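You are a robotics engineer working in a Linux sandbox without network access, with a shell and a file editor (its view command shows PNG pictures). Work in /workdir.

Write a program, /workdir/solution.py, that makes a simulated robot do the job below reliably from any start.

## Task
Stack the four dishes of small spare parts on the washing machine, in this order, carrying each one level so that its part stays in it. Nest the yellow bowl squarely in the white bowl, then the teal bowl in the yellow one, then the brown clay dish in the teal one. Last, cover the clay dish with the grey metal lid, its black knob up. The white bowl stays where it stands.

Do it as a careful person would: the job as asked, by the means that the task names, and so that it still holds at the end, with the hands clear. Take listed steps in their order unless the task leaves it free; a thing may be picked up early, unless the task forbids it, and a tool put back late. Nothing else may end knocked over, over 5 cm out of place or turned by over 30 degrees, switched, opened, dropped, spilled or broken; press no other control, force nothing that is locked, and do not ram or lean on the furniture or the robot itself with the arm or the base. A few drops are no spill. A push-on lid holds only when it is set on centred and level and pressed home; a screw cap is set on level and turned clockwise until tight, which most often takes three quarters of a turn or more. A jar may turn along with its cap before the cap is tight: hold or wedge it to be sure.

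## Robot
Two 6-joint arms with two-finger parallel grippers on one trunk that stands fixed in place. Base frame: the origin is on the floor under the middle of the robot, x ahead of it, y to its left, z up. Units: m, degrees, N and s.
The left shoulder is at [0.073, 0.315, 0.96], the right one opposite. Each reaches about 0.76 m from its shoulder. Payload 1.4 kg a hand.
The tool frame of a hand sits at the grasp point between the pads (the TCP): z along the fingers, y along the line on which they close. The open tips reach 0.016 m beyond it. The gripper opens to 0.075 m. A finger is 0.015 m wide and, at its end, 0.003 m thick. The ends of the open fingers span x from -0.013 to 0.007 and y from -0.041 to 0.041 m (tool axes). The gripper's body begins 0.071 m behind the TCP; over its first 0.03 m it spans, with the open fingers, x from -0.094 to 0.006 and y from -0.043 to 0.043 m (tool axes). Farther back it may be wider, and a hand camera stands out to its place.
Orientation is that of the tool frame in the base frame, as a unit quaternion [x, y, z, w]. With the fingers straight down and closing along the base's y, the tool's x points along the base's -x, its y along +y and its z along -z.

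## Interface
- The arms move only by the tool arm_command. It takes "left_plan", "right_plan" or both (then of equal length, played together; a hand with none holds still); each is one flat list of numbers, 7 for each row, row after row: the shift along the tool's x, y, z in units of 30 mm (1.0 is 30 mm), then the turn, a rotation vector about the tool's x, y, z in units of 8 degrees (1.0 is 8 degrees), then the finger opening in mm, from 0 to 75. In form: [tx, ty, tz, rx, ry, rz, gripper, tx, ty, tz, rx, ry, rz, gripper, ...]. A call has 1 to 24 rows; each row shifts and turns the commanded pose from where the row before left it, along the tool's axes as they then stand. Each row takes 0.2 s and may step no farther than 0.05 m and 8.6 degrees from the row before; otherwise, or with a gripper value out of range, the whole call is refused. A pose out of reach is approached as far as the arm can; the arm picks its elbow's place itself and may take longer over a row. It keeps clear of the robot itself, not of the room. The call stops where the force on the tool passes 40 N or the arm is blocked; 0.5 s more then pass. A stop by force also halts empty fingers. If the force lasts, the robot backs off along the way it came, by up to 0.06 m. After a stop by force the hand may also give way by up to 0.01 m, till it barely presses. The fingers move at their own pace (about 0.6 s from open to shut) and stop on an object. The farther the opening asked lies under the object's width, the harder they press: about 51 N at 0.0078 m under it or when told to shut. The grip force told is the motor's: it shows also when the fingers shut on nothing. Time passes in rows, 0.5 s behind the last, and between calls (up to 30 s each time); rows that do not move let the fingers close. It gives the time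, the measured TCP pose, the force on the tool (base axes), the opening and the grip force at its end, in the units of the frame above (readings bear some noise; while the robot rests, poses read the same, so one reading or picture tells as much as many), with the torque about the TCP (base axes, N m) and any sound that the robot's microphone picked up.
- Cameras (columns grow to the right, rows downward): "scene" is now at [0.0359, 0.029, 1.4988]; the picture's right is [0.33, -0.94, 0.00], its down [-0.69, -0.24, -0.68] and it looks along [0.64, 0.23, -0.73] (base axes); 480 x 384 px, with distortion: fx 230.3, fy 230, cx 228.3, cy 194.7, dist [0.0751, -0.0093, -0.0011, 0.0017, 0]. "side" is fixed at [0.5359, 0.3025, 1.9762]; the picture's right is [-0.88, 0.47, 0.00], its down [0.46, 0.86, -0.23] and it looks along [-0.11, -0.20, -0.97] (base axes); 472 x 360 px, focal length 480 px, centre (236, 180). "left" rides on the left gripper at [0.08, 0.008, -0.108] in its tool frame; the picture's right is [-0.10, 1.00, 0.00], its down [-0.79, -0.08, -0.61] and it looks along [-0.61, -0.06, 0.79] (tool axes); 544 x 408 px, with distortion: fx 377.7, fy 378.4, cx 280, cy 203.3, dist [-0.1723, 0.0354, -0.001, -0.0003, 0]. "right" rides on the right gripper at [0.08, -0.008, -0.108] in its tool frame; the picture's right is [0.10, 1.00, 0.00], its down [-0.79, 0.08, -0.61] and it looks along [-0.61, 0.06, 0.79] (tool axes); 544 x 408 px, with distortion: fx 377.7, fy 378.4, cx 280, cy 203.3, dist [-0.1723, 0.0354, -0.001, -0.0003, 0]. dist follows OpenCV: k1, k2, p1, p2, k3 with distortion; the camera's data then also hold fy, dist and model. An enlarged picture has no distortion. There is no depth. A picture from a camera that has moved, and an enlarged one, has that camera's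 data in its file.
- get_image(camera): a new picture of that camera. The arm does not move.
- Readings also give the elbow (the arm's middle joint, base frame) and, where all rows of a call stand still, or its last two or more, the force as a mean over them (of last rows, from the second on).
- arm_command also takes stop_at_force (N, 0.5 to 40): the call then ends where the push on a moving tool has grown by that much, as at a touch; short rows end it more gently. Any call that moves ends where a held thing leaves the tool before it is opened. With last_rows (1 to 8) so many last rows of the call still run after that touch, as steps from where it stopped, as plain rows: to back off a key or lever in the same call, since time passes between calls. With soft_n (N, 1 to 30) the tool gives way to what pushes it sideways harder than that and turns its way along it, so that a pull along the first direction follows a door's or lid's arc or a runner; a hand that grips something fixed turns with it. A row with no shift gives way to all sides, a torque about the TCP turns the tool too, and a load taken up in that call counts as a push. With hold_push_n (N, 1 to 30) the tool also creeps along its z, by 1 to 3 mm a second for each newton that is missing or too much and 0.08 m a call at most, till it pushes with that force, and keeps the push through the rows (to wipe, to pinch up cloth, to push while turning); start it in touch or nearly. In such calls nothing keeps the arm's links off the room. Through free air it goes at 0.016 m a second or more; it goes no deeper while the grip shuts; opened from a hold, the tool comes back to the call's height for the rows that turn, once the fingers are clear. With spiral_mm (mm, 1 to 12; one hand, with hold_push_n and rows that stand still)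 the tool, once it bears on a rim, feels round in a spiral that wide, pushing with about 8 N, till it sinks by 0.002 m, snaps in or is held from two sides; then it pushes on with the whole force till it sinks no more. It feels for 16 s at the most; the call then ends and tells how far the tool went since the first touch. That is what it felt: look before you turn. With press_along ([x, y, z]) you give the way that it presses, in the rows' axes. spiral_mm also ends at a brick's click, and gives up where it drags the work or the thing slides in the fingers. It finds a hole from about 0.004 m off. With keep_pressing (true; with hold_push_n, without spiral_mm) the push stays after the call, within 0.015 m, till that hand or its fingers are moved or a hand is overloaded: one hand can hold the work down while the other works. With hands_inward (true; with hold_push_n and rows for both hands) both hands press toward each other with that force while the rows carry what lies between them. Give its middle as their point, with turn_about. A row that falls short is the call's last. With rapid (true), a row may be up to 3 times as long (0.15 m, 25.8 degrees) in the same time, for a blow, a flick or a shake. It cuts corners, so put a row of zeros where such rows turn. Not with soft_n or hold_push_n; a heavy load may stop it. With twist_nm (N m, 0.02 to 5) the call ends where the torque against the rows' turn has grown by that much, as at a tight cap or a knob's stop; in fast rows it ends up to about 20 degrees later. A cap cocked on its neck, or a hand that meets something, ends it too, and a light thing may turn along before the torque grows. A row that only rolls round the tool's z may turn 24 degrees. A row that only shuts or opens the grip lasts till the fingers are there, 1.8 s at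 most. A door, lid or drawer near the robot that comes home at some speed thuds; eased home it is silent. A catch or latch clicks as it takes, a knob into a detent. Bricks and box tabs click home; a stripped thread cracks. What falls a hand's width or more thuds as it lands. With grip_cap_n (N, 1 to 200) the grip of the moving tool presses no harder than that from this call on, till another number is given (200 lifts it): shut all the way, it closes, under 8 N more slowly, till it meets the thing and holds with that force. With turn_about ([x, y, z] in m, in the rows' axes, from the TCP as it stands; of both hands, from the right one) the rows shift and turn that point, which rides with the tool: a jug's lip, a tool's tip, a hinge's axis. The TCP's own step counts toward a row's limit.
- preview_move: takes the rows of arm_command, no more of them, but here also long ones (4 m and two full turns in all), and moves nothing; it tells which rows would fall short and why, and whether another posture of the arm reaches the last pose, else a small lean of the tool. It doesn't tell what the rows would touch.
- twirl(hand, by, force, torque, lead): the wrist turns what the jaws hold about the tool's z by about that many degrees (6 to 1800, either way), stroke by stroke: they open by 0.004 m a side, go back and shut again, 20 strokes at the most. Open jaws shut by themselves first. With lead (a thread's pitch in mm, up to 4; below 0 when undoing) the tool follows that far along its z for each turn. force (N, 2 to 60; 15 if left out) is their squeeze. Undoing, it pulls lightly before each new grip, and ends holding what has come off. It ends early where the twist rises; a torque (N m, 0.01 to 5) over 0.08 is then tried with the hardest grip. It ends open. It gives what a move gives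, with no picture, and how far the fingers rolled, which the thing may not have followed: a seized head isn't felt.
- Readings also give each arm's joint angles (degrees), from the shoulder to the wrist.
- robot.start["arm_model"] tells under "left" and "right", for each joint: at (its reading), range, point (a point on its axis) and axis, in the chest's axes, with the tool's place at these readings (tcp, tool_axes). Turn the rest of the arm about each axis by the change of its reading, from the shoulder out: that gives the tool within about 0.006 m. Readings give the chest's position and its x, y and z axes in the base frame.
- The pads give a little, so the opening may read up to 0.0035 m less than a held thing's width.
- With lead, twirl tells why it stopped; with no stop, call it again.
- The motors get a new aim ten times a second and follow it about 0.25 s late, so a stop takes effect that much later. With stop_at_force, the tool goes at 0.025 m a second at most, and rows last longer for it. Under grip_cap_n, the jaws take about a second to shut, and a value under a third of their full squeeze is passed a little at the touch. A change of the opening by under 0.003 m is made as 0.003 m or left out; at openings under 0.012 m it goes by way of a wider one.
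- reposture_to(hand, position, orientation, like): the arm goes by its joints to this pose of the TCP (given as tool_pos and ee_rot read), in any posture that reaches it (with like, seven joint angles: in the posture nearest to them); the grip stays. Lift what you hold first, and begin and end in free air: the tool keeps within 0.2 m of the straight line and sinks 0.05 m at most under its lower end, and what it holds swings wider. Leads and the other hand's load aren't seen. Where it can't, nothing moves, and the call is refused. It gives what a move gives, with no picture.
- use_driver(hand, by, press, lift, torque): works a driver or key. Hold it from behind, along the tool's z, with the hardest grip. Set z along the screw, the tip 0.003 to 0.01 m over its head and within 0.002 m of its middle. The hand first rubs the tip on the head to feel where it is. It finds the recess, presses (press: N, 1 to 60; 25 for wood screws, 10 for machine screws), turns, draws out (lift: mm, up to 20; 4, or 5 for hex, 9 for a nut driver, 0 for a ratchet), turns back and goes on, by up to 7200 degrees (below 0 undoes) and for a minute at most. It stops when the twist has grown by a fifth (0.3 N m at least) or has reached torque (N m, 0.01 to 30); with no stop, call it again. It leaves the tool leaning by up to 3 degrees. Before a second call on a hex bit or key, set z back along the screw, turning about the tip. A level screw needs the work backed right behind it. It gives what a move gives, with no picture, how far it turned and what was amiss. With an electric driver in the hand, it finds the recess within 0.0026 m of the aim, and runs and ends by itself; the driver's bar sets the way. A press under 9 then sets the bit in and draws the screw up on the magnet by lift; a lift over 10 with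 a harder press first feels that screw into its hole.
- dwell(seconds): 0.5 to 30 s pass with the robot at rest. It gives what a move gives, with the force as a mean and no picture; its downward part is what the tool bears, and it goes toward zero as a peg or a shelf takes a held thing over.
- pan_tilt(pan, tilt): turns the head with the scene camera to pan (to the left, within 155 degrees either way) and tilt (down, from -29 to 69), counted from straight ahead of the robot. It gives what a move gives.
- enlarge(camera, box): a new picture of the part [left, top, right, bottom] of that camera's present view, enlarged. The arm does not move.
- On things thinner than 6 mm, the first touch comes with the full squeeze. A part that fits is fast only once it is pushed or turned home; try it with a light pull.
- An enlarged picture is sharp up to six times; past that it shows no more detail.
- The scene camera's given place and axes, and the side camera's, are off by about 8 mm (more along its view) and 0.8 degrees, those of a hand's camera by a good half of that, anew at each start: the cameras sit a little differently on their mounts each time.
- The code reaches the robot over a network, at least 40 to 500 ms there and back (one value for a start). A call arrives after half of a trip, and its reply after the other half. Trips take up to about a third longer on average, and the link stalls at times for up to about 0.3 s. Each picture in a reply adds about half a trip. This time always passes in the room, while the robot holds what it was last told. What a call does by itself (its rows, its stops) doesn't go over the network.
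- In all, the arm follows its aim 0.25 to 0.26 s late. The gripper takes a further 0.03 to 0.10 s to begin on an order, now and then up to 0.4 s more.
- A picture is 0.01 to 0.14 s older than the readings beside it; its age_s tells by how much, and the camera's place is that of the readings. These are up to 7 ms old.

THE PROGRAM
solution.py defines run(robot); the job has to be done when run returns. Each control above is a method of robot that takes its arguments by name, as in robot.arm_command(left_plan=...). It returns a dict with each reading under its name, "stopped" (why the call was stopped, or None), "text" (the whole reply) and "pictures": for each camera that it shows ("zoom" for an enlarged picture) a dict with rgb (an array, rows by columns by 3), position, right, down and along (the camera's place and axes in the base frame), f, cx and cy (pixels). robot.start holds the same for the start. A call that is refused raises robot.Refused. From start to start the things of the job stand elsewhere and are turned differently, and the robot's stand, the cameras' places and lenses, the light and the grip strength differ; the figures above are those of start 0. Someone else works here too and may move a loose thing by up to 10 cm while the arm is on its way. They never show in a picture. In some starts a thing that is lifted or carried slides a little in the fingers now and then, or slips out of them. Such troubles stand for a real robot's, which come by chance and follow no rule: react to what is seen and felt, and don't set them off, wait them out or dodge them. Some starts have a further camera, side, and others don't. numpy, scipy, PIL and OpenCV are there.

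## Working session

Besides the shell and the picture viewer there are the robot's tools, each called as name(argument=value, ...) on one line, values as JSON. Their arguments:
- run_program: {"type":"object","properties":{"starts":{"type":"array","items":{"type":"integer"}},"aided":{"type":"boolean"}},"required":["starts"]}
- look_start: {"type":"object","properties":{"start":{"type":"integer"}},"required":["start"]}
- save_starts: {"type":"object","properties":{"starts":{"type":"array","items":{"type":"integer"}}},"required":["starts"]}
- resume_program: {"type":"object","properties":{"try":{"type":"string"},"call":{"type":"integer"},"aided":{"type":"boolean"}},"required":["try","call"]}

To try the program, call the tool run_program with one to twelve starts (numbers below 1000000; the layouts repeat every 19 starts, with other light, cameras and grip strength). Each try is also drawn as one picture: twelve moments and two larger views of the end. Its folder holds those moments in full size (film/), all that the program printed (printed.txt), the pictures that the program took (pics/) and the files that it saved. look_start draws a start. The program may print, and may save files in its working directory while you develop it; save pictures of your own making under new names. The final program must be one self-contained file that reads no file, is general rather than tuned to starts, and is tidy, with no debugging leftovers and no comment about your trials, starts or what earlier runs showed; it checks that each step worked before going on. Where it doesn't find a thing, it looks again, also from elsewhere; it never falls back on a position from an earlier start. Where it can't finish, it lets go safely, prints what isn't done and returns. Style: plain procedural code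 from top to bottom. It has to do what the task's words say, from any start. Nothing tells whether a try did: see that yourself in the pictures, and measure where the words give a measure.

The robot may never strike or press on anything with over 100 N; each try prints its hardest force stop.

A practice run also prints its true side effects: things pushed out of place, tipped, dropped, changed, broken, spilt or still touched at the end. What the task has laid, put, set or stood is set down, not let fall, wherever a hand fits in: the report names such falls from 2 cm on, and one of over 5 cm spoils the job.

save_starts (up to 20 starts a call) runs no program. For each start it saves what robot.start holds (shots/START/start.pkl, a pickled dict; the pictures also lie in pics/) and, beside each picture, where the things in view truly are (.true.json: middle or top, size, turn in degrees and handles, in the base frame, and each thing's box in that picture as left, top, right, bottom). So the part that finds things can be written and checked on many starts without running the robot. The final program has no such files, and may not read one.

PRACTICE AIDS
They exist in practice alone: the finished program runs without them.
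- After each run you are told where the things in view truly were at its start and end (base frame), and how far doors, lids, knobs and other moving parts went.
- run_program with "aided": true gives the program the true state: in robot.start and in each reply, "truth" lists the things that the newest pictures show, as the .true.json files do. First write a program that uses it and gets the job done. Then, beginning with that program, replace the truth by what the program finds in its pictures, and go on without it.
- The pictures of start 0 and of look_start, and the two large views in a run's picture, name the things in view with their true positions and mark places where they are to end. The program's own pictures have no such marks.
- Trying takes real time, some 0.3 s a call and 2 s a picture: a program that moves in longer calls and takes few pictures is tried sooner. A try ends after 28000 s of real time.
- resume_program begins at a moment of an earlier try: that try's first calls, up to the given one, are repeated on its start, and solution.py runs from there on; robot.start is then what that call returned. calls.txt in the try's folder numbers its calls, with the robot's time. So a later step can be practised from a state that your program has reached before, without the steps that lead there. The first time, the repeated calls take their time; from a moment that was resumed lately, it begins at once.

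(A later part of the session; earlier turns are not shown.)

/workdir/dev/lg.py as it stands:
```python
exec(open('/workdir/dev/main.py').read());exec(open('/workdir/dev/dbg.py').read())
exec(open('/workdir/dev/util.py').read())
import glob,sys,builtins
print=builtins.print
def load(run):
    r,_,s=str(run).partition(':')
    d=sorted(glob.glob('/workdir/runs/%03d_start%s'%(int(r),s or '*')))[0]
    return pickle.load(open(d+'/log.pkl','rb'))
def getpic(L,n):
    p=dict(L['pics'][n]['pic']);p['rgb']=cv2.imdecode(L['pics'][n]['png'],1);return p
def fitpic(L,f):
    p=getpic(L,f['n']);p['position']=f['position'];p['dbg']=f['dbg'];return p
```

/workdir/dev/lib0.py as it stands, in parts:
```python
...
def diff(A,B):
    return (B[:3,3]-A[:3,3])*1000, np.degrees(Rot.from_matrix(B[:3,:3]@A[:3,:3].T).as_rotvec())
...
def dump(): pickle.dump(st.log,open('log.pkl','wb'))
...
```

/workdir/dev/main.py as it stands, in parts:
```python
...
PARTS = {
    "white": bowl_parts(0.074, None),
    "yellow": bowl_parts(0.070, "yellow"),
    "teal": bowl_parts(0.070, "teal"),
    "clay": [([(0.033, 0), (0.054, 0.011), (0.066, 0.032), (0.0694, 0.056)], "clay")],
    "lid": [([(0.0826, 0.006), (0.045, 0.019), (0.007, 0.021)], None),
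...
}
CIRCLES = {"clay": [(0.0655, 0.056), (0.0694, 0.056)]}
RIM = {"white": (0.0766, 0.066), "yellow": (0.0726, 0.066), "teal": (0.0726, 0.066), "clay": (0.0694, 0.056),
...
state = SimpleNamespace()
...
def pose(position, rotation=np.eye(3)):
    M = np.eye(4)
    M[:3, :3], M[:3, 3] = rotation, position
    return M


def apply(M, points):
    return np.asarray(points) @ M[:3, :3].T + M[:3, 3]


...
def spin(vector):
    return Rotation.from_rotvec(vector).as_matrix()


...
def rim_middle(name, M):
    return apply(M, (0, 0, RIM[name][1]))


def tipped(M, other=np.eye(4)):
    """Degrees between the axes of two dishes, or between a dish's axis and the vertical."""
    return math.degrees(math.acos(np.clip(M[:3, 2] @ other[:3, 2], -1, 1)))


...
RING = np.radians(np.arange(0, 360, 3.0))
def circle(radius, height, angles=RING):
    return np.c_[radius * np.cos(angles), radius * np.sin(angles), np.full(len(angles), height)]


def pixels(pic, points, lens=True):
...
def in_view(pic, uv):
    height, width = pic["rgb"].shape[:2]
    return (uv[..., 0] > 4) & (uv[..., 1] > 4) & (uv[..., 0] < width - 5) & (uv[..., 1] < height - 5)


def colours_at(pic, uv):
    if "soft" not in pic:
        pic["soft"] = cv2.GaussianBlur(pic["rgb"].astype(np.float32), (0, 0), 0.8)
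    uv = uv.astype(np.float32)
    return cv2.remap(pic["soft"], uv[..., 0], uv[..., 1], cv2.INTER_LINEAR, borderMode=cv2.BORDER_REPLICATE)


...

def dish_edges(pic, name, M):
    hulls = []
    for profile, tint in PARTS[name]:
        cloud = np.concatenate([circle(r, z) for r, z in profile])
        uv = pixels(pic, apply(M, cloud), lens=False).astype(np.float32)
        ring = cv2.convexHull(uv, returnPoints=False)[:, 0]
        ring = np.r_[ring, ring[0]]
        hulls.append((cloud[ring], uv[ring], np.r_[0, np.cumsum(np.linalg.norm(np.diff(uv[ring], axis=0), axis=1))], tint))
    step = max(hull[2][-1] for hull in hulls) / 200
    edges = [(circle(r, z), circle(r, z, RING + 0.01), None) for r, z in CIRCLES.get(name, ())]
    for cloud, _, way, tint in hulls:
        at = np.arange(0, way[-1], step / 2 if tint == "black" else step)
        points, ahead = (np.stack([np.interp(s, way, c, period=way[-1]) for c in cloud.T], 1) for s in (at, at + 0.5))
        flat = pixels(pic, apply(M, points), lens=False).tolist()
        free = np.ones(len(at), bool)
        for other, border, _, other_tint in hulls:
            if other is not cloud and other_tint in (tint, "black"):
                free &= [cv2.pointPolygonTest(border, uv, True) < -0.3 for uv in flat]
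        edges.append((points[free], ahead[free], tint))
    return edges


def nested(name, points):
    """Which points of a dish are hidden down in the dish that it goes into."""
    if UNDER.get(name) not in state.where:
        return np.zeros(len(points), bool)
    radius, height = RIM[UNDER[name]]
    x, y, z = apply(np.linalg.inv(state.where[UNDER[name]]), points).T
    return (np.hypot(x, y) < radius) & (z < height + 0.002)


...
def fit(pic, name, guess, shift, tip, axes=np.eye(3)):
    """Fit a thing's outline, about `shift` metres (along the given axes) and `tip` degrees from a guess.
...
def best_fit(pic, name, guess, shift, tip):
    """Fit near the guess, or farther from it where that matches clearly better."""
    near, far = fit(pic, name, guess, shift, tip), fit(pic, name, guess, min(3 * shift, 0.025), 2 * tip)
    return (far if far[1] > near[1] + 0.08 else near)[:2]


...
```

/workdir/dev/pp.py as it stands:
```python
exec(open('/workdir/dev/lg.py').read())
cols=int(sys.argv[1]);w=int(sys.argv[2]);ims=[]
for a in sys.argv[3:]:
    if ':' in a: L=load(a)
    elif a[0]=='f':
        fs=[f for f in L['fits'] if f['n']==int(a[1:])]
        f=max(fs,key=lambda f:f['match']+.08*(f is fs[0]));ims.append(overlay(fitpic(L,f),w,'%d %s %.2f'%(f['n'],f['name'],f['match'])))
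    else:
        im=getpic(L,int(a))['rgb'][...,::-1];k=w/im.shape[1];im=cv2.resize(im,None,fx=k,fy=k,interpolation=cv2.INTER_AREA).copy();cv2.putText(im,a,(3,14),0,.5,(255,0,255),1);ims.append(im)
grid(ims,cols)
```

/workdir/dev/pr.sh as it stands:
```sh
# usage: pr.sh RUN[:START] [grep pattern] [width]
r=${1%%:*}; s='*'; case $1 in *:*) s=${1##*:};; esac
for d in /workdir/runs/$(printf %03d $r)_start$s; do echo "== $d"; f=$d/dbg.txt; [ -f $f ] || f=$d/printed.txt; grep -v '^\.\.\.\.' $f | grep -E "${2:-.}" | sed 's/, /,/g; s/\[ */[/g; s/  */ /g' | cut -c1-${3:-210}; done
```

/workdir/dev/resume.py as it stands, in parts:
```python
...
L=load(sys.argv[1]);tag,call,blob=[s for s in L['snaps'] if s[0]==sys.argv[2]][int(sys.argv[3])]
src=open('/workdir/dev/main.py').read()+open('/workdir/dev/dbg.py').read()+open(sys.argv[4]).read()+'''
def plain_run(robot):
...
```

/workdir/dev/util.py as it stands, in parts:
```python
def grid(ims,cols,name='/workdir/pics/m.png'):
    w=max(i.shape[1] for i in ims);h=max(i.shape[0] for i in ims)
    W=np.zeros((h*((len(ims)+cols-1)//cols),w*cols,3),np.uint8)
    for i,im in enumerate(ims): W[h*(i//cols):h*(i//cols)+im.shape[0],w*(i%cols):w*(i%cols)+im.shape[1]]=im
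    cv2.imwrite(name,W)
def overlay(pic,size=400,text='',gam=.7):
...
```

View /workdir/pics/m.png

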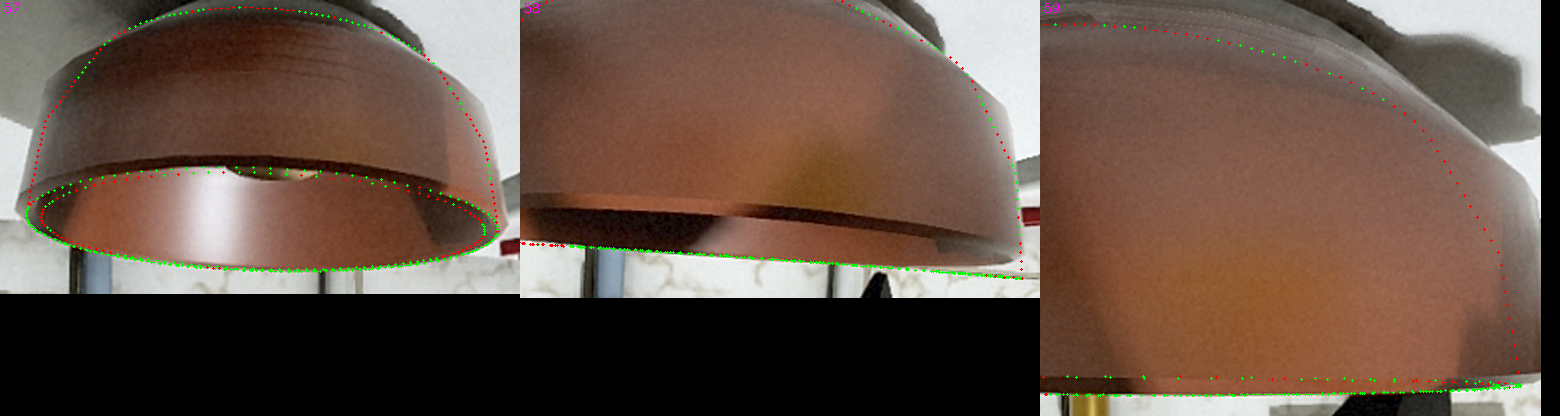

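```bash
cd /workdir && for s in 40 47 48 41 42; do sh dev/pr.sh 24:$s | grep -A7 "plan clay" | grep -v "scene\|touch\|closed"| cut -c1-150; done; cat dev/util.py
```

```text
plan clay left 130 120 45 5.0
 fit 57 left clay d [-5. 16.5 -6.4] tilt [1.4 -2.4] m 0.53 c 1 dbt 0.5 err [-1. 2. -11.]
 fit 58 left clay d [1.1 0.7 0.9] tilt [2.4 -1.9] m 0.57 c 1 dbt 1.0 err [-0. 2. -10.]
 fit 59 left clay d [-3.2 4. 1.7] tilt [2.4 -1.9] m 0.43 c 1 dbt 0.7 err [-4. 6. -8.]
 fit 60 left clay d [0.3 -0.6 -0. ] tilt [2.4 -1.9] m 0.42 c 1 dbt 0.7 err [-3. 6. -8.]
 before close t 196.1 w 0.0445 0.0 F [13.7,-0.1,-0.6] lag [-1. -1. -6.] | teal [0.589,0.106,0.925] 0 114.0 | clay [0.707,0.28,0.878] 0 90.0 | part [0.
plan clay left 120 120 50 2.5
 fit 59 left clay d [19.9 -1.4 5.1] tilt [-3.5 -1.2] m 0.55 c 1 dbt 0.6 err [11. 4. 12.]
 fit 60 left clay d [1.2 -1.3 -1. ] tilt [-2.8 -0.8] m 0.57 c 1 dbt 0.7 err [12. 3. 11.]
 fit 61 left clay d [-0.2 0.7 0.7] tilt [-3.1 -0.8] m 0.43 c 1 dbt 0.4 err [12. 3. 11.]
 before close t 222.1 w 0.0451 0.0 F [-8.9,0.3,-0.4] lag [-0. -1. 2.] | teal [0.616,0.1,0.923] 1 86.0 | clay [0.736,0.28,0.878] 0 90.0 | part [0. 0.] 
plan clay left 130 120 50 1.0
 fit 56 left clay d [20.3 3.1 6. ] tilt [-1.6 2.3] m 0.53 c 1 dbt 0.6 err [16. 0. 5.]
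 fit 57 left clay d [-2.6 0.9 1. ] tilt [-1.5 2.3] m 0.62 c 1 dbt 1.0 err [13. 1. 6.]
 fit 58 left clay d [0.3 0.1 0.9] tilt [-1.5 2.2] m 0.29 c 1 dbt 0.5 err [13. 1. 7.]
 before close t 195.2 w 0.0453 0.1 F [-7.9,0.9,0.2] lag [-1. 0. -1.] | teal [0.566,-0.032,0.928] 1 94.0 | clay [0.68,0.148,0.878] 0 90.0 | part [0. 0.
plan clay left 130 120 40 0.4
 fit 54 left clay d [29.3 -3.8 2.8] tilt [-1.5 1.4] m 0.55 c 1 dbt 0.5 err [18. 6. 3.]
 fit 55 left clay d [-1.6 -3.1 0.4] tilt [-1.6 1.6] m 0.56 c 1 dbt 0.8 err [17. 3. 3.]
 fit 56 left clay d [-0.2 -0.6 0.9] tilt [-1.5 1.6] m 0.56 c 1 dbt 0.3 err [16. 3. 4.]
 before close t 173.3 w 0.0447 0.1 F [-7.7,-0.2,-1.0] lag [-0. -1. 1.] | teal [0.564,0.059,0.941] 2 93.0 | clay [0.68,0.237,0.878] 0 90.0 | part [0. 0
plan clay left 130 120 40 0.8
 fit 50 left clay d [17.9 -6.2 4.6] tilt [-1.2 -0.1] m 0.53 c 1 dbt 0.6 err [12. 3. 3.]
 fit 51 left clay d [-2.2 1.2 -0.2] tilt [-1.3 -0.2] m 0.54 c 1 dbt 0.4 err [10. 4. 3.]
 fit 52 left clay d [0.2 -1.6 1.4] tilt [-1.4 -0.2] m 0.55 c 1 dbt 0.4 err [11. 2. 4.]
 before close t 178.8 w 0.0447 0.1 F [6.7,-0.4,1.5] lag [0. -1. 1.] | teal [0.56,0.057,0.939] 0 94.0 | clay [0.68,0.238,0.878] 0 90.0 | part [0. 0.] 0
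def grid(ims,cols,name='/workdir/pics/m.png'):
    w=max(i.shape[1] for i in ims);h=max(i.shape[0] for i in ims)
    W=np.zeros((h*((len(ims)+cols-1)//cols),w*cols,3),np.uint8)
    for i,im in enumerate(ims): W[h*(i//cols):h*(i//cols)+im.shape[0],w*(i%cols):w*(i%cols)+im.shape[1]]=im
    cv2.imwrite(name,W)
def overlay(pic,size=400,text='',gam=.7):
    uv,hit=pic['dbg']
    lo=np.maximum(uv.min(0)-12,0).astype(int);hi=np.minimum(uv.max(0)+12,pic['rgb'].shape[1::-1]).astype(int)
    if (hi-lo).min()<8: lo=np.zeros(2,int);hi=np.array(pic['rgb'].shape[1::-1])
    k=size/max((hi-lo)[0],(hi-lo)[1]*1.25)
    im=cv2.resize((255*(pic['rgb'][lo[1]:hi[1],lo[0]:hi[0],::-1]/255)**gam).astype(np.uint8),None,fx=k,fy=k,interpolation=cv2.INTER_CUBIC)
    for p,h in zip((uv-lo+.5)*k-.5,hit): cv2.circle(im,tuple(int(round(v)) for v in p),1 if size>300 else 0,(0,255,0) if h>.25 else (0,0,255),-1)
    cv2.putText(im,text,(3,12),0,.42,(255,0,255),1)
    return im
```

```bash
cd /workdir && python3 dev/pp.py 3 520 24:41 f54 f55 f56 24:48 f56 f57 f58 24:40 f57 f58 f59
```

```text
(no output)
```

View /workdir/pics/m.png

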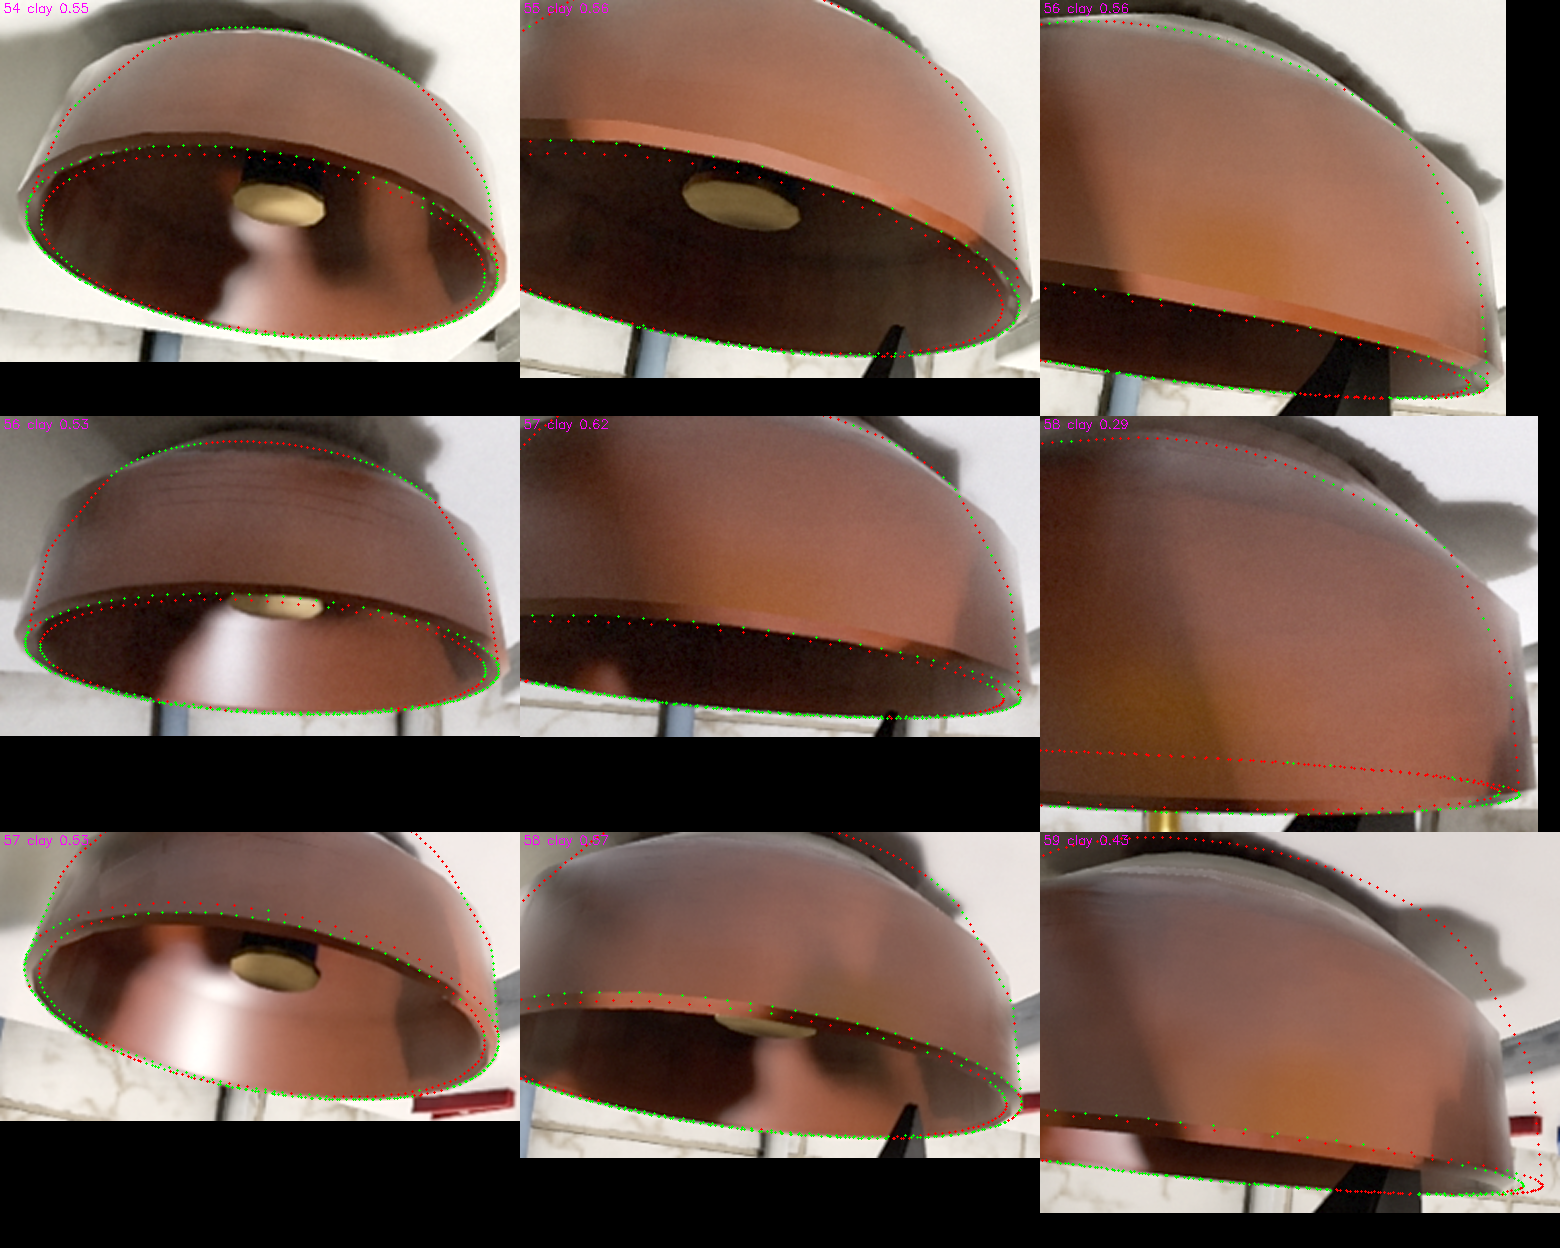

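```bash
cd /workdir && cat > dev/t8.py <<'E'
exec(open('/workdir/dev/lg.py').read())
L=load('24:41')
p=getpic(L,54)
im=(255*(p['rgb'][...,::-1]/255)**.7).astype(np.uint8)
f=[f for f in L['fits'] if f['n']==54][0]
uv=f['dbg'][0];lo=(uv.min(0)-20).astype(int);hi=(uv.max(0)+20).astype(int);lo=np.maximum(lo,0)
print(lo,hi)
im=cv2.resize(im[lo[1]:hi[1],lo[0]:hi[0]],None,fx=4,fy=4,interpolation=cv2.INTER_CUBIC)
cv2.imwrite('pics/m.png',im)
E
python3 dev/t8.py
```

```text
[0 0] [268 187]
```

View /workdir/pics/m.png

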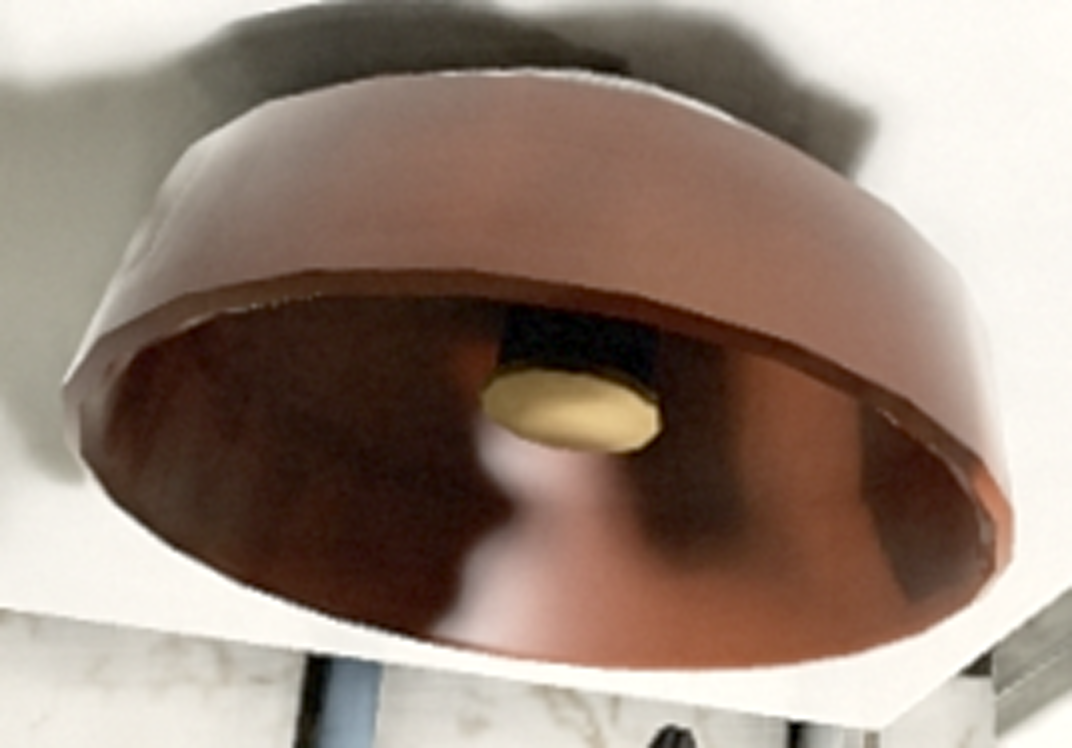

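```bash
cd /workdir && cat > dev/t8.py <<'E'
exec(open('/workdir/dev/lg.py').read())
from scipy.optimize import least_squares
np.set_printoptions(precision=1,suppress=True,linewidth=220)
L=load('24:41')
f=[f for f in L['fits'] if f['n']==54][0]
p=fitpic(L,f)
c=lambda a:(np.array(a,float)+.5)/4-.5
outer=c([(65,385),(105,335),(200,292),(320,270),(450,270),(600,286),(780,340),(900,402),(980,457),(1014,520)])
inner=c([(110,375),(180,325),(260,305),(330,296),(450,295),(600,311),(780,362),(870,400),(960,470),(997,530)])
sil=c([(85,460),(130,520),(250,588),(400,635),(560,663),(700,668),(850,650),(950,612),(1005,565),(65,385),(120,265),(155,205),(190,148),(270,103),(380,75),(480,68),(600,73),(700,103),(780,135),(890,208),(958,266),(990,370),(1014,520)])
A=np.radians(np.arange(0,360,.5))
def res(x):
    M=pose(f['M'][:3,3]+x[:3]/1000,spin(np.radians([x[3],x[4],0]))@f['M'][:3,:3])
    ri,zi,r1,z1,r2,z2=x[5:]/1000
    def d(pts,uv):
        return np.array([cv2.pointPolygonTest(uv.astype(np.float32),tuple(q),True) for q in pts.tolist()])
    P=lambda r,z:pixels(p,apply(M,circle(r,z,A)))
    cloud=np.concatenate([circle(r,z,A) for r,z in((.07,.056),(ri,zi),(r1,z1),(r2,z2),(.033,0))])
    ring=cv2.convexHull(pixels(p,apply(M,cloud),lens=False).astype(np.float32),returnPoints=False)[:,0]
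    return np.r_[d(outer,P(.07,.056)),d(inner,P(ri,zi)),d(sil,pixels(p,apply(M,cloud[ring]))),.02*(x[-2]-54),.02*(x[-1]-11)]
for x0 in ([-8,0,0,0,0,66,56,67,30,54,11],[-8,0,0,0,0,66,57,67,24,50,8]):
    r=least_squares(res,np.array(x0,float),diff_step=None,x_scale=1,jac=lambda x:np.stack([(res(x+.1*e)-res(x-.1*e))/.2 for e in np.eye(11)],1))
    print(r.x,np.sqrt(np.mean(r.fun**2)));print(r.fun)
E
python3 dev/t8.py
```

```text
[-6.3 -1.   0.3 -0.2 -0.  67.3 57.6 64.8 25.2 52.3 14.2] 0.579465329791136
[-0.6 -0.4  0.  -0.2  0.1 -0.4  0.6  1.7 -0.1 -0.3  1.4 -0.3  0.1  0.1  0.1 -0.4 -0.1 -0.8  0.1 -0.6  1.6 -0.7 -0.4 -0.1 -0.3 -0.1  0.3  0.8  0.1 -0.6 -0.8  0.7 -0.3  0.2 -0.3  0.4 -0.5  0.4 -0.4  0.8 -0.8  0.3 -0.3
 -0.   0.1]
[-6.3 -1.   0.3 -0.2 -0.  67.3 57.6 64.8 25.2 52.3 14.2] 0.579465291578783
[-0.6 -0.4  0.  -0.2  0.1 -0.4  0.6  1.7 -0.1 -0.3  1.4 -0.3  0.1  0.1  0.1 -0.4 -0.1 -0.8  0.1 -0.6  1.6 -0.7 -0.4 -0.1 -0.3 -0.1  0.3  0.8  0.1 -0.6 -0.8  0.7 -0.3  0.2 -0.3  0.4 -0.5  0.4 -0.4  0.8 -0.8  0.3 -0.3
 -0.   0.1]
```

```bash
cd /workdir && cat > dev/t9.py <<'E'
# compare clay models on the logged hand views and first head views
exec(open('/workdir/dev/lg.py').read())
np.set_printoptions(precision=1,suppress=True,linewidth=220,floatmode='fixed')
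dbg_fit=lambda *a:None
state.where={}
def cases():
    try: return pickle.load(open('/workdir/dev/clay_cases.pkl','rb'))
    except FileNotFoundError: pass
    out=[]
    for d in sorted(glob.glob('/workdir/runs/018_*')+glob.glob('/workdir/runs/019_*')+glob.glob('/workdir/runs/024_*')):
        L=pickle.load(open(d+'/log.pkl','rb'));seen=set();hand=[];head=[];ref=None
        for f in L['fits']:
            if f['n'] is None or (f['n'],f['name']) in seen: continue
            seen.add((f['n'],f['name']));P=L['pics'][f['n']];t=P['truth'].get(f['name'])
            if not t: continue
            p=fitpic(L,f);p.pop('dbg');p.pop('soft',None)
            if f['name']=='yellow' and ref is None and P['cam']=='scene': ref=apply(f['M'],(0,0,.033))-t['centre']
            if f['name']!='clay': continue
            e=dict(pic=p,guess=f['guess'],shift=f['shift'],tip=f['tip'],true=np.array(t['centre']),tilt=t['tilt'],t=P['t'])
            if P['cam']!='scene':
                if len(hand)<3: hand.append(e)
            else: head.append(e)
        out.append(dict(run=d[-11:],hand=hand,head=head[:1]+[e for e in head if e['true'][2]>.99][:3],ref=ref))
    pickle.dump(out,open('/workdir/dev/clay_cases.pkl','wb'));return out
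C=cases()
def evaluate(tag,verbose=False,ims=None):
    HM=[];HD=[];SM=[];SE=[];KM=[];KE=[];E1=[]
    for c in C:
        M=c['hand'][0]['guess'];ms=[];Ms=[]
        for k,e in enumerate(c['hand']):
            if k<2: M,m=best_fit(e['pic'],'clay',M,e['shift'],e['tip'])
            else:
                b=e['pic']['along'].copy();b[2]=0;b/=np.linalg.norm(b)
                M,m,_=fit(e['pic'],'clay',M,e['shift'],e['tip'],np.array([np.cross(b,[0,0,1]),b,[0,0,1]]).T)
            ms.append(m);Ms.append(rim_middle('clay',M))
            if ims is not None: ims.append(overlay(e['pic'],390,'%s %.2f'%(c['run'],m)))
        if len(ms)<3: continue
        HM.append(ms);HD.append(np.diff(Ms,axis=0).ravel()*1000);E1.append((Ms[1]-c['hand'][1]['true']-(0,0,.028))*1000)
        for k,e in enumerate(c['head']):
            M,m=best_fit(e['pic'],'clay',e['guess'],e['shift'],e['tip']);err=(apply(M,(0,0,.028))-e['true']-c['ref'])*1000
            (SM if k==0 else KM).append(m);(SE if k==0 else KE).append(np.r_[err,np.degrees(M[:2,2]) if k==0 else [tipped(M)-e['tilt'],0]])
        if verbose: print(c['run'],(np.array(ms)*100),HD[-1],E1[-1],'|',round(SM[-1],2),SE[-1])
    print(tag,'hand match',np.mean(HM,0)*100,'min',np.min(HM,0)*100,'steps rms',np.sqrt(np.mean(np.square(HD),0)),'err',np.mean(E1,0),np.std(E1,0))
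    print('    head free m %.2f min %.2f'%(np.mean(SM),min(SM)),np.mean(SE,0),np.std(SE,0),'held m %.2f min %.2f'%(np.mean(KM),min(KM)),np.mean(KE,0),np.std(KE,0),flush=True)
if __name__=='__main__' and len(sys.argv)==1:
    evaluate('old')
    PARTS['clay']=[([(0.033,0),(0.052,0.0126),(0.0648,0.0236),(0.070,0.0544),(0.0673,0.056)],'clay')]
    CIRCLES['clay']=[(0.0673,0.056),(0.070,0.0544)]
    evaluate('new',True)
E
time python3 dev/t9.py
```

```text
old hand match [54.4 55.9 46.5] min [47.5 47.6 18.5] steps rms [3.8 2.6 1.5 1.1 2.1 1.8] err [8.5 1.7 3.6] [ 4.3  2.3 10.0]
    head free m 0.56 min 0.41 [ 1.2  0.5 -1.2 -0.2 -0.1] [2.9 2.3 2.6 0.5 0.4] held m 0.48 min 0.44 [ 0.6  0.6 -1.3 -0.1  0.0] [2.1 1.4 1.4 0.5 0.0]
/018_start1 [75.6 69.4 52.1] [-0.3 -0.0 -0.7  0.2  0.9 -0.4] [7.7 2.0 4.3] | 0.69 [ 3.9  1.0 -2.2 -0.1 -0.5]
018_start17 [63.6 60.7 33.8] [-1.8  1.5 -0.2 -1.6  2.7 -0.5] [ 4.0  3.3 12.5] | 0.7 [ 5.1  2.1 -5.7  0.7  0.2]
/018_start2 [75.8 61.7 55.9] [ 0.8 -0.5  1.5  0.2  1.8  1.6] [ 2.0 -0.5 -9.1] | 0.67 [ 5.5  2.0 -4.3  0.2  0.5]
/018_start7 [73.2 64.6 51.6] [-0.9 -0.4 -1.4 -0.4  0.1 -0.8] [ 1.9 -1.7  3.8] | 0.6 [ 5.6  2.6 -2.0 -0.3 -0.1]
/018_start8 [66.9 71.8 55.9] [-2.2  4.4 -2.6 -2.1  4.2 -2.2] [ 2.6 -0.8 25.5] | 0.65 [ 5.5  2.8 -5.0  0.3  0.4]
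/018_start9 [77.6 63.9 56.9] [-0.3 -3.1 -1.3  0.9 -2.9 -0.9] [ 6.5  2.4 11.9] | 0.68 [ 6.2  6.9 -2.3 -0.3  0.1]
019_start10 [67.6 56.0 38.3] [-0.0  0.2  0.5 -0.6  0.4 -0.1] [7.2 1.8 6.1] | 0.7 [ 4.6  1.2 -1.6 -0.4  0.5]
019_start12 [78.9 66.1 57.0] [-2.1  0.5 -1.3 -0.3  2.4 -1.1] [2.8 0.4 5.2] | 0.63 [ 5.7  2.9 -0.6 -1.2 -0.7]
019_start13 [78.6 69.1 48.3] [2.8 1.8 3.3 0.4 1.0 2.7] [ 5.8  2.2 -9.2] | 0.65 [ 4.4  0.8 -4.3  0.1 -0.3]
019_start15 [71.6 57.1 33.2] [ 3.7 -2.4  2.3  0.4 -1.0  2.2] [ 11.0   4.6 -10.6] | 0.73 [ 4.5 -1.5 -2.4 -0.0  0.3]
019_start16 [72.5 59.8 52.8] [ 1.5 -0.7  1.3  0.6 -1.1  1.2] [ 2.7  1.9 -8.7] | 0.72 [ 5.5  2.7 -0.7 -0.7  0.3]
019_start18 [80.3 67.3 50.5] [ 0.1 -0.4  0.7 -0.4  3.8  1.1] [ 0.0 -1.6 -2.4] | 0.56 [ 3.8 -0.2 -2.4 -0.0 -0.6]
024_start38 [78.6 69.8 55.9] [-1.3  2.6  0.1 -0.9  1.9 -0.7] [4.2 2.5 7.6] | 0.68 [ 4.1 -0.3 -3.0  0.1 -0.1]
024_start39 [76.6 65.7 56.2] [-1.1 -2.4 -0.3  1.2  3.2 -0.1] [ 6.9 -0.7  4.1] | 0.68 [ 4.9  2.9 -1.8 -0.5 -0.5]
024_start40 [71.1 61.2 51.1] [ 0.8  0.7  0.0  0.5 -0.2  1.2] [ 2.5  1.9 -9.6] | 0.64 [ 5.5  0.1 -3.9  0.2  0.6]
024_start41 [75.5 69.8 54.1] [-0.7 -2.9 -0.6  0.6 -0.2 -0.3] [9.7 3.2 4.8] | 0.65 [ 5.3  5.1 -5.3  0.5 -0.5]
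024_start42 [72.5 63.3 53.8] [-1.4  1.1 -1.1 -0.3 -1.7  0.4] [3.9 2.6 4.0] | 0.64 [ 5.5  2.1 -5.4  0.3 -0.1]
024_start43 [77.0 68.0 50.7] [ 1.4  0.4  0.5  1.1 -1.0  0.8] [ 8.0  3.3 -2.9] | 0.64 [ 4.1  0.2 -2.6 -0.0 -0.2]
024_start44 [81.6 71.4 57.2] [-0.1  5.2  0.1 -0.2  3.0 -0.4] [0.7 0.8 4.4] | 0.63 [ 4.7  3.3 -1.7 -0.3 -0.3]
024_start45 [73.0 67.8 51.1] [-0.7 -2.7 -1.8 -0.0  0.9 -0.7] [ 2.7 -2.2  3.2] | 0.51 [ 5.1  3.1 -2.5 -0.0  0.0]
024_start46 [65.5 65.0 54.6] [-2.4  5.2 -2.1 -1.8  3.0 -1.4] [ 2.3 -0.1 24.8] | 0.68 [ 4.6  2.6 -4.9  0.8  0.2]
024_start47 [65.8 56.5 39.2] [-1.9 -2.8 -1.9  0.3 -1.0 -1.2] [ 5.4  0.7 11.4] | 0.68 [ 5.9  3.3 -3.8  0.0 -0.3]
024_start48 [66.4 57.8 36.7] [-0.0  1.5 -0.1 -0.2  0.1 -0.0] [7.5 2.4 6.3] | 0.71 [ 4.7  0.2 -3.8  0.3 -0.1]
024_start49 [70.9 61.4 40.5] [-1.5  3.1 -1.2 -0.6  1.3 -1.2] [ 3.3  1.9 17.3] | 0.69 [ 5.7  0.2 -2.4 -0.3  0.2]
new hand match [73.2 64.4 49.5] min [63.6 56.0 33.2] steps rms [1.6 2.5 1.4 0.9 2.0 1.2] err [4.7 1.3 4.4] [2.8 1.8 9.7]
    head free m 0.66 min 0.51 [ 5.0  1.9 -3.1 -0.0 -0.0] [0.7 1.8 1.5 0.4 0.4] held m 0.65 min 0.59 [ 4.2  1.4 -2.5 -0.2  0.0] [2.2 1.5 1.4 0.5 0.0]
real	1m14.225s
user	2m17.351s
sys	0m1.493s
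```

```bash
cd /workdir && cat > dev/t10.py <<'E'
import sys
sys.argv=['x','x']
exec(open('/workdir/dev/t9.py').read())
src=open('/workdir/dev/main.py').read()
a=src.index('def dish_edges');b=src.index('def nested')
base=src[a:b]
def variant(kind):
    old='''    edges = [(circle(r, z), circle(r, z, RING + 0.01), None) for r, z in CIRCLES.get(name, ())]
'''
    new='''    eye = apply(np.linalg.inv(M), pic["position"])
    near = math.atan2(eye[1], eye[0]) + np.radians(np.arange(-%s, %s + 1, %s))
    edges = [(circle(r, z, near), circle(r, z, near + 0.01), None) for r, z in CIRCLES.get(name, ()) if eye[2] > z + %s]
'''%kind
    exec(base.replace(old,new) if kind else base,globals())
def model(k,p):
    PARTS['clay']=[([(r*k,z) for r,z in p],'clay')];CIRCLES['clay']=[(r*k,z) for r,z in p[-2:]]
P=[(0.033,0),(0.052,0.0126),(0.0648,0.0236),(0.070,0.0544),(0.0673,0.056)]
import os
w=int(os.environ['W'])
jobs=[((60,60,3,0.004),P),((80,80,3,0.004),P),((70,70,2,0.004),P),
      ((70,70,3,0.004),[(0.033,0),(0.0648,0.0236),(0.070,0.0544),(0.0673,0.056)]),
      ((70,70,3,0.004),[(0.033,0),(0.052,0.0105),(0.0648,0.0236),(0.070,0.0544),(0.0673,0.056)]),
      ((70,70,3,0.004),[(0.033,0),(0.052,0.0126),(0.0648,0.0236),(0.070,0.0552),(0.0667,0.056)])]
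for kind,p in jobs[w::2]:
    variant(kind);model(.993,p);evaluate(str(kind)+str(p[1:]))
E
export OMP_NUM_THREADS=1 OPENBLAS_NUM_THREADS=1; (W=0 python3 dev/t10.py > /tmp/a.txt &  W=1 python3 dev/t10.py > /tmp/b.txt; wait); cat /tmp/a.txt /tmp/b.txt
```

```text
(60, 60, 3, 0.004)[(0.052, 0.0126), (0.0648, 0.0236), (0.07, 0.0544), (0.0673, 0.056)] hand match [67.5 68.9 57.8] min [57.9 59.7 42.5] steps rms [1.6 2.4 1.5 0.9 2.0 1.2] err [3.9 1.3 4.5] [2.9 1.8 9.7]
    head free m 0.63 min 0.39 [ 1.8  0.7 -0.1 -0.1 -0.0] [1.4 1.9 1.6 0.5 0.4] held m 0.66 min 0.59 [ 1.5  0.9 -0.4 -0.2  0.0] [2.1 1.4 1.3 0.5 0.0]
(70, 70, 2, 0.004)[(0.052, 0.0126), (0.0648, 0.0236), (0.07, 0.0544), (0.0673, 0.056)] hand match [67.8 68.5 57.8] min [57.0 59.8 42.8] steps rms [1.6 2.5 1.5 0.9 2.0 1.2] err [3.8 1.4 4.5] [2.9 1.8 9.7]
    head free m 0.63 min 0.43 [ 1.7  0.7 -0.0 -0.1 -0.0] [2.3 2.1 2.2 0.5 0.4] held m 0.67 min 0.61 [ 1.2  0.8 -0.1 -0.2  0.0] [2.1 1.4 1.3 0.5 0.0]
(70, 70, 3, 0.004)[(0.052, 0.0105), (0.0648, 0.0236), (0.07, 0.0544), (0.0673, 0.056)] hand match [64.4 64.7 51.1] min [51.0 55.2 44.0] steps rms [2.3 2.4 1.4 0.9 1.9 1.3] err [4.0 1.4 4.5] [3.5 1.9 9.7]
    head free m 0.62 min 0.39 [ 2.0  0.8 -0.3 -0.1 -0.1] [2.6 2.2 2.3 0.5 0.4] held m 0.64 min 0.55 [ 1.3  0.8 -0.2 -0.2  0.0] [2.1 1.4 1.3 0.5 0.0]
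(80, 80, 3, 0.004)[(0.052, 0.0126), (0.0648, 0.0236), (0.07, 0.0544), (0.0673, 0.056)] hand match [68.2 69.3 58.3] min [57.8 60.9 43.2] steps rms [1.6 2.5 1.5 0.9 2.1 1.2] err [3.9 1.4 4.5] [2.9 1.8 9.7]
    head free m 0.63 min 0.41 [ 1.4  0.6  0.2 -0.1 -0.0] [1.4 1.9 1.6 0.5 0.4] held m 0.66 min 0.59 [ 1.1  0.8 -0.1 -0.2  0.0] [2.1 1.4 1.3 0.5 0.0]
(70, 70, 3, 0.004)[(0.0648, 0.0236), (0.07, 0.0544), (0.0673, 0.056)] hand match [67.9 69.3 56.9] min [55.1 58.8 44.0] steps rms [1.5 2.5 1.5 1.0 1.9 1.2] err [3.6 1.3 4.5] [2.9 1.8 9.7]
    head free m 0.63 min 0.40 [ 1.9  0.7 -0.2 -0.1 -0.0] [2.3 2.1 2.2 0.5 0.4] held m 0.66 min 0.59 [ 1.3  0.8 -0.2 -0.2  0.0] [2.1 1.4 1.3 0.5 0.0]
(70, 70, 3, 0.004)[(0.052, 0.0126), (0.0648, 0.0236), (0.07, 0.0552), (0.0667, 0.056)] hand match [62.8 59.1 49.1] min [53.5 51.1 25.8] steps rms [2.4 2.4 1.4 1.1 2.0 1.6] err [4.9 1.7 4.0] [2.8 1.7 9.6]
    head free m 0.58 min 0.38 [ 3.7  1.4 -2.5 -0.2 -0.1] [3.8 2.3 3.4 0.5 0.4] held m 0.57 min 0.49 [ 2.1  0.9 -1.6 -0.2  0.0] [3.3 1.7 1.8 0.6 0.0]
```

```bash
cd /workdir && python3 - <<'E'
import re
s=open('dev/main.py').read()
s=s.replace('''    "clay": [([(0.033, 0), (0.054, 0.011), (0.066, 0.032), (0.0694, 0.056)], "clay")],''','''    "clay": [([(0.033, 0), (0.0643, 0.0236), (0.0694, 0.0544), (0.0668, 0.056)], "clay")],''')
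s=s.replace('''CIRCLES = {"clay": [(0.0655, 0.056), (0.0694, 0.056)]}''','''CREASES = {"clay": [(0.0694, 0.0544), (0.0668, 0.056)]}  # circles that show inside the outline, seen from above''')
s=s.replace('''    edges = [(circle(r, z), circle(r, z, RING + 0.01), None) for r, z in CIRCLES.get(name, ())]
''','''    eye = apply(np.linalg.inv(M), pic["position"])
    near = math.atan2(eye[1], eye[0]) + np.radians(np.arange(-81, 82, 3))
    edges = [(circle(r, z, near), circle(r, z, near + 0.01), None) for r, z in CREASES.get(name, ()) if eye[2] > z + 0.004]
''')
open('dev/main.py','w').write(s)
E
cat > dev/t11.py <<'E'
import sys
sys.argv=['x','x']
exec(open('/workdir/dev/t9.py').read())
out=[]
for c in C:
    e=c['head'][0];M,m=best_fit(e['pic'],'clay',e['guess'],e['shift'],e['tip']);err=(apply(M,(0,0,.028))-e['true']-c['ref'])*1000
    out.append((m,overlay(e['pic'],260,'%s %.2f %s'%(c['run'][-2:],m,err.round()))))
grid([o[1] for o in sorted(out,key=lambda o:o[0])],6)
E
python3 dev/t11.py
```

```text
(no output)
```

View /workdir/pics/m.png

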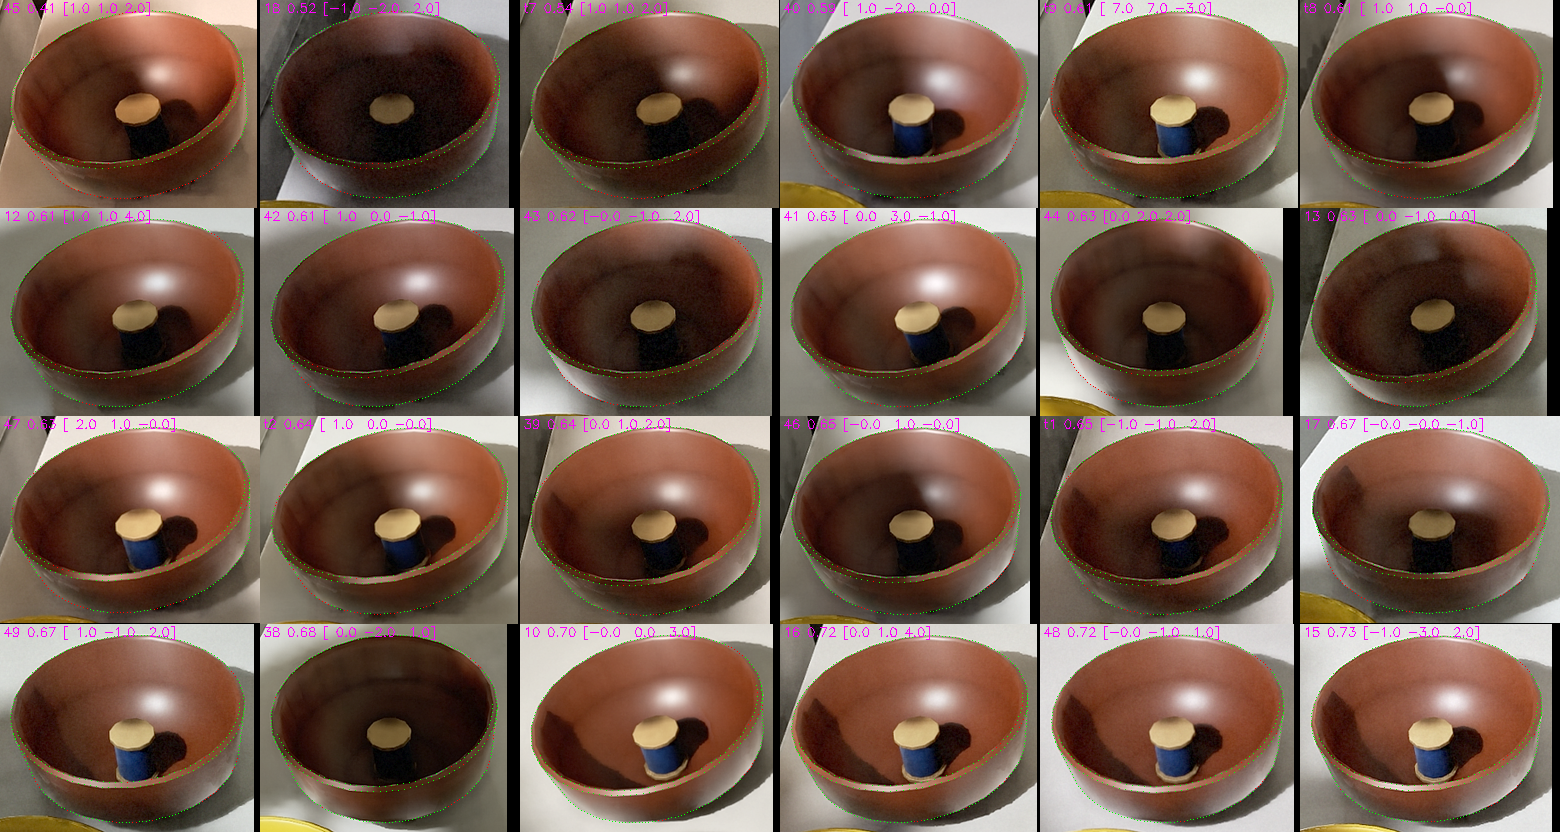

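```bash
cd /workdir && ls shots | head -50 | tr '\n' ' '; cat > dev/t12.py <<'E'
exec(open('/workdir/dev/lg.py').read())
np.set_printoptions(precision=2,suppress=True,linewidth=220,floatmode='fixed')
def top(pic):
    x,y=np.meshgrid(np.arange(.42,.8,.01),np.arange(-.25,.4,.01))
    uv=pixels(pic,np.stack([x,y,0*x+.85],-1));c=colours_at(pic,uv)[in_view(pic,uv)]
    return np.median(c,0) if len(c)>50 else np.ones(3)
ims=[]
for s in range(39):
    st=pickle.load(open(f'/workdir/shots/{s}/start.pkl','rb'))
    c=top(st['pictures']['scene']);print(s,c.round(),c/c.mean(),end=' | ' if s%2==0 else '\n')
print()
for s in range(38,50):
    L=load(f'24:{s}');row=[]
    c=top(getpic(L,[i for i,p in enumerate(L['pics']) if p['cam']=='scene'][0]));row.append(c/c.mean())
    for h in ('left','right'):
        for i in [i for i,p in enumerate(L['pics']) if p['cam']==h][1:2]:
            c=top(getpic(L,i));row.append(c/c.mean())
    print(s,*row)
    if s in(45,39,47): ims+= [getpic(L,[i for i,p in enumerate(L['pics']) if p['cam']==h][k])['rgb'][...,::-1] for h,k in (('scene',0),('left',1),('right',1))]
grid([cv2.resize(i,(480,360)) for i in ims],3)
E
python3 dev/t12.py
```

```text
0 1 10 11 12 13 14 15 16 17 18 19 2 20 21 22 23 24 25 26 27 28 29 3 30 31 32 33 34 35 36 37 38 4 5 6 7 8 9 0 [146.00 153.00 145.00] [0.99 1.04 0.98] | 1 [134.00 133.00 117.00] [1.05 1.04 0.92]
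2 [186.00 176.00 131.00] [1.13 1.07 0.80] | 3 [121.00 122.00 104.00] [1.05 1.05 0.90]
4 [142.00 144.00 116.00] [1.06 1.07 0.87] | 5 [132.00 141.00 129.00] [0.98 1.05 0.97]
6 [104.00 113.00 105.00] [0.97 1.06 0.98] | 7 [149.00 135.00  97.00] [1.17 1.06 0.76]
8 [137.00 137.00 119.00] [1.05 1.04 0.91] | 9 [120.00 120.00  95.00] [1.07 1.07 0.85]
10 [133.00 128.00 112.00] [1.07 1.03 0.90] | 11 [122.00 132.00 115.00] [0.99 1.07 0.94]
12 [114.00 117.00 100.00] [1.04 1.06 0.90] | 13 [131.00 148.00 141.00] [0.94 1.06 1.00]
14 [157.00 159.00 129.00] [1.06 1.07 0.87] | 15 [149.00 150.00 141.00] [1.02 1.02 0.96]
16 [119.00 117.00 100.00] [1.06 1.05 0.89] | 17 [154.00 157.00 131.00] [1.05 1.07 0.89]
18 [124.00 125.00 117.00] [1.02 1.02 0.96] | 19 [104.00 113.00 109.00] [0.96 1.04 1.00]
20 [130.00 140.00 130.00] [0.98 1.05 0.97] | 21 [152.00 144.00 113.00] [1.11 1.06 0.83]
22 [114.00 119.00 100.00] [1.03 1.07 0.90] | 23 [139.00 142.00 117.00] [1.04 1.07 0.88]
24 [130.00 131.00 111.00] [1.05 1.06 0.89] | 25 [114.00 119.00  98.00] [1.03 1.08 0.89]
26 [176.00 170.00 142.00] [1.08 1.05 0.87] | 27 [138.00 146.00 127.00] [1.01 1.07 0.93]
28 [174.00 172.00 132.00] [1.09 1.08 0.83] | 29 [142.00 145.00 138.00] [1.00 1.02 0.97]
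30 [90.00 93.00 76.00] [1.04 1.08 0.88] | 31 [135.00 142.00 130.00] [1.00 1.04 0.96]
32 [123.00 131.00 111.00] [1.01 1.08 0.91] | 33 [163.00 145.00 114.00] [1.16 1.03 0.81]
34 [112.00 119.00 113.00] [0.97 1.04 0.99] | 35 [134.00 130.00 110.00] [1.08 1.04 0.88]
36 [179.00 166.00 133.00] [1.12 1.04 0.84] | 37 [136.00 145.00 133.00] [0.99 1.05 0.96]
38 [127.00 139.00 119.00] [0.99 1.08 0.93] | 
38 [1.03 1.11 0.86] [1.49 1.16 0.35] [0.41 1.36 1.23]
39 [1.07 1.04 0.89] [1.51 1.09 0.40] [0.43 1.35 1.22]
40 [1.01 1.03 0.96] [1.34 1.12 0.54] [0.44 1.28 1.28]
41 [1.00 1.06 0.94] [1.42 1.19 0.39] [0.35 1.36 1.29]
42 [1.01 1.05 0.95] [1.44 1.19 0.37] [0.32 1.33 1.34]
43 [0.98 1.08 0.93] [1.25 1.06 0.68] [0.35 1.34 1.31]
44 [1.01 1.09 0.90] [1.45 1.15 0.41] [0.41 1.32 1.26]
45 [1.21 1.03 0.76] [1.56 1.10 0.34] [0.43 1.34 1.23]
46 [1.01 1.04 0.95] [1.40 1.24 0.35] [0.37 1.35 1.28]
47 [1.10 1.03 0.87] [1.51 1.18 0.31] [1.11 1.01 0.88]
48 [1.12 1.03 0.85] [1.36 1.17 0.47] [0.34 1.36 1.30]
49 [1.00 1.06 0.94] [1.44 1.26 0.30] [0.98 1.04 0.98]
```

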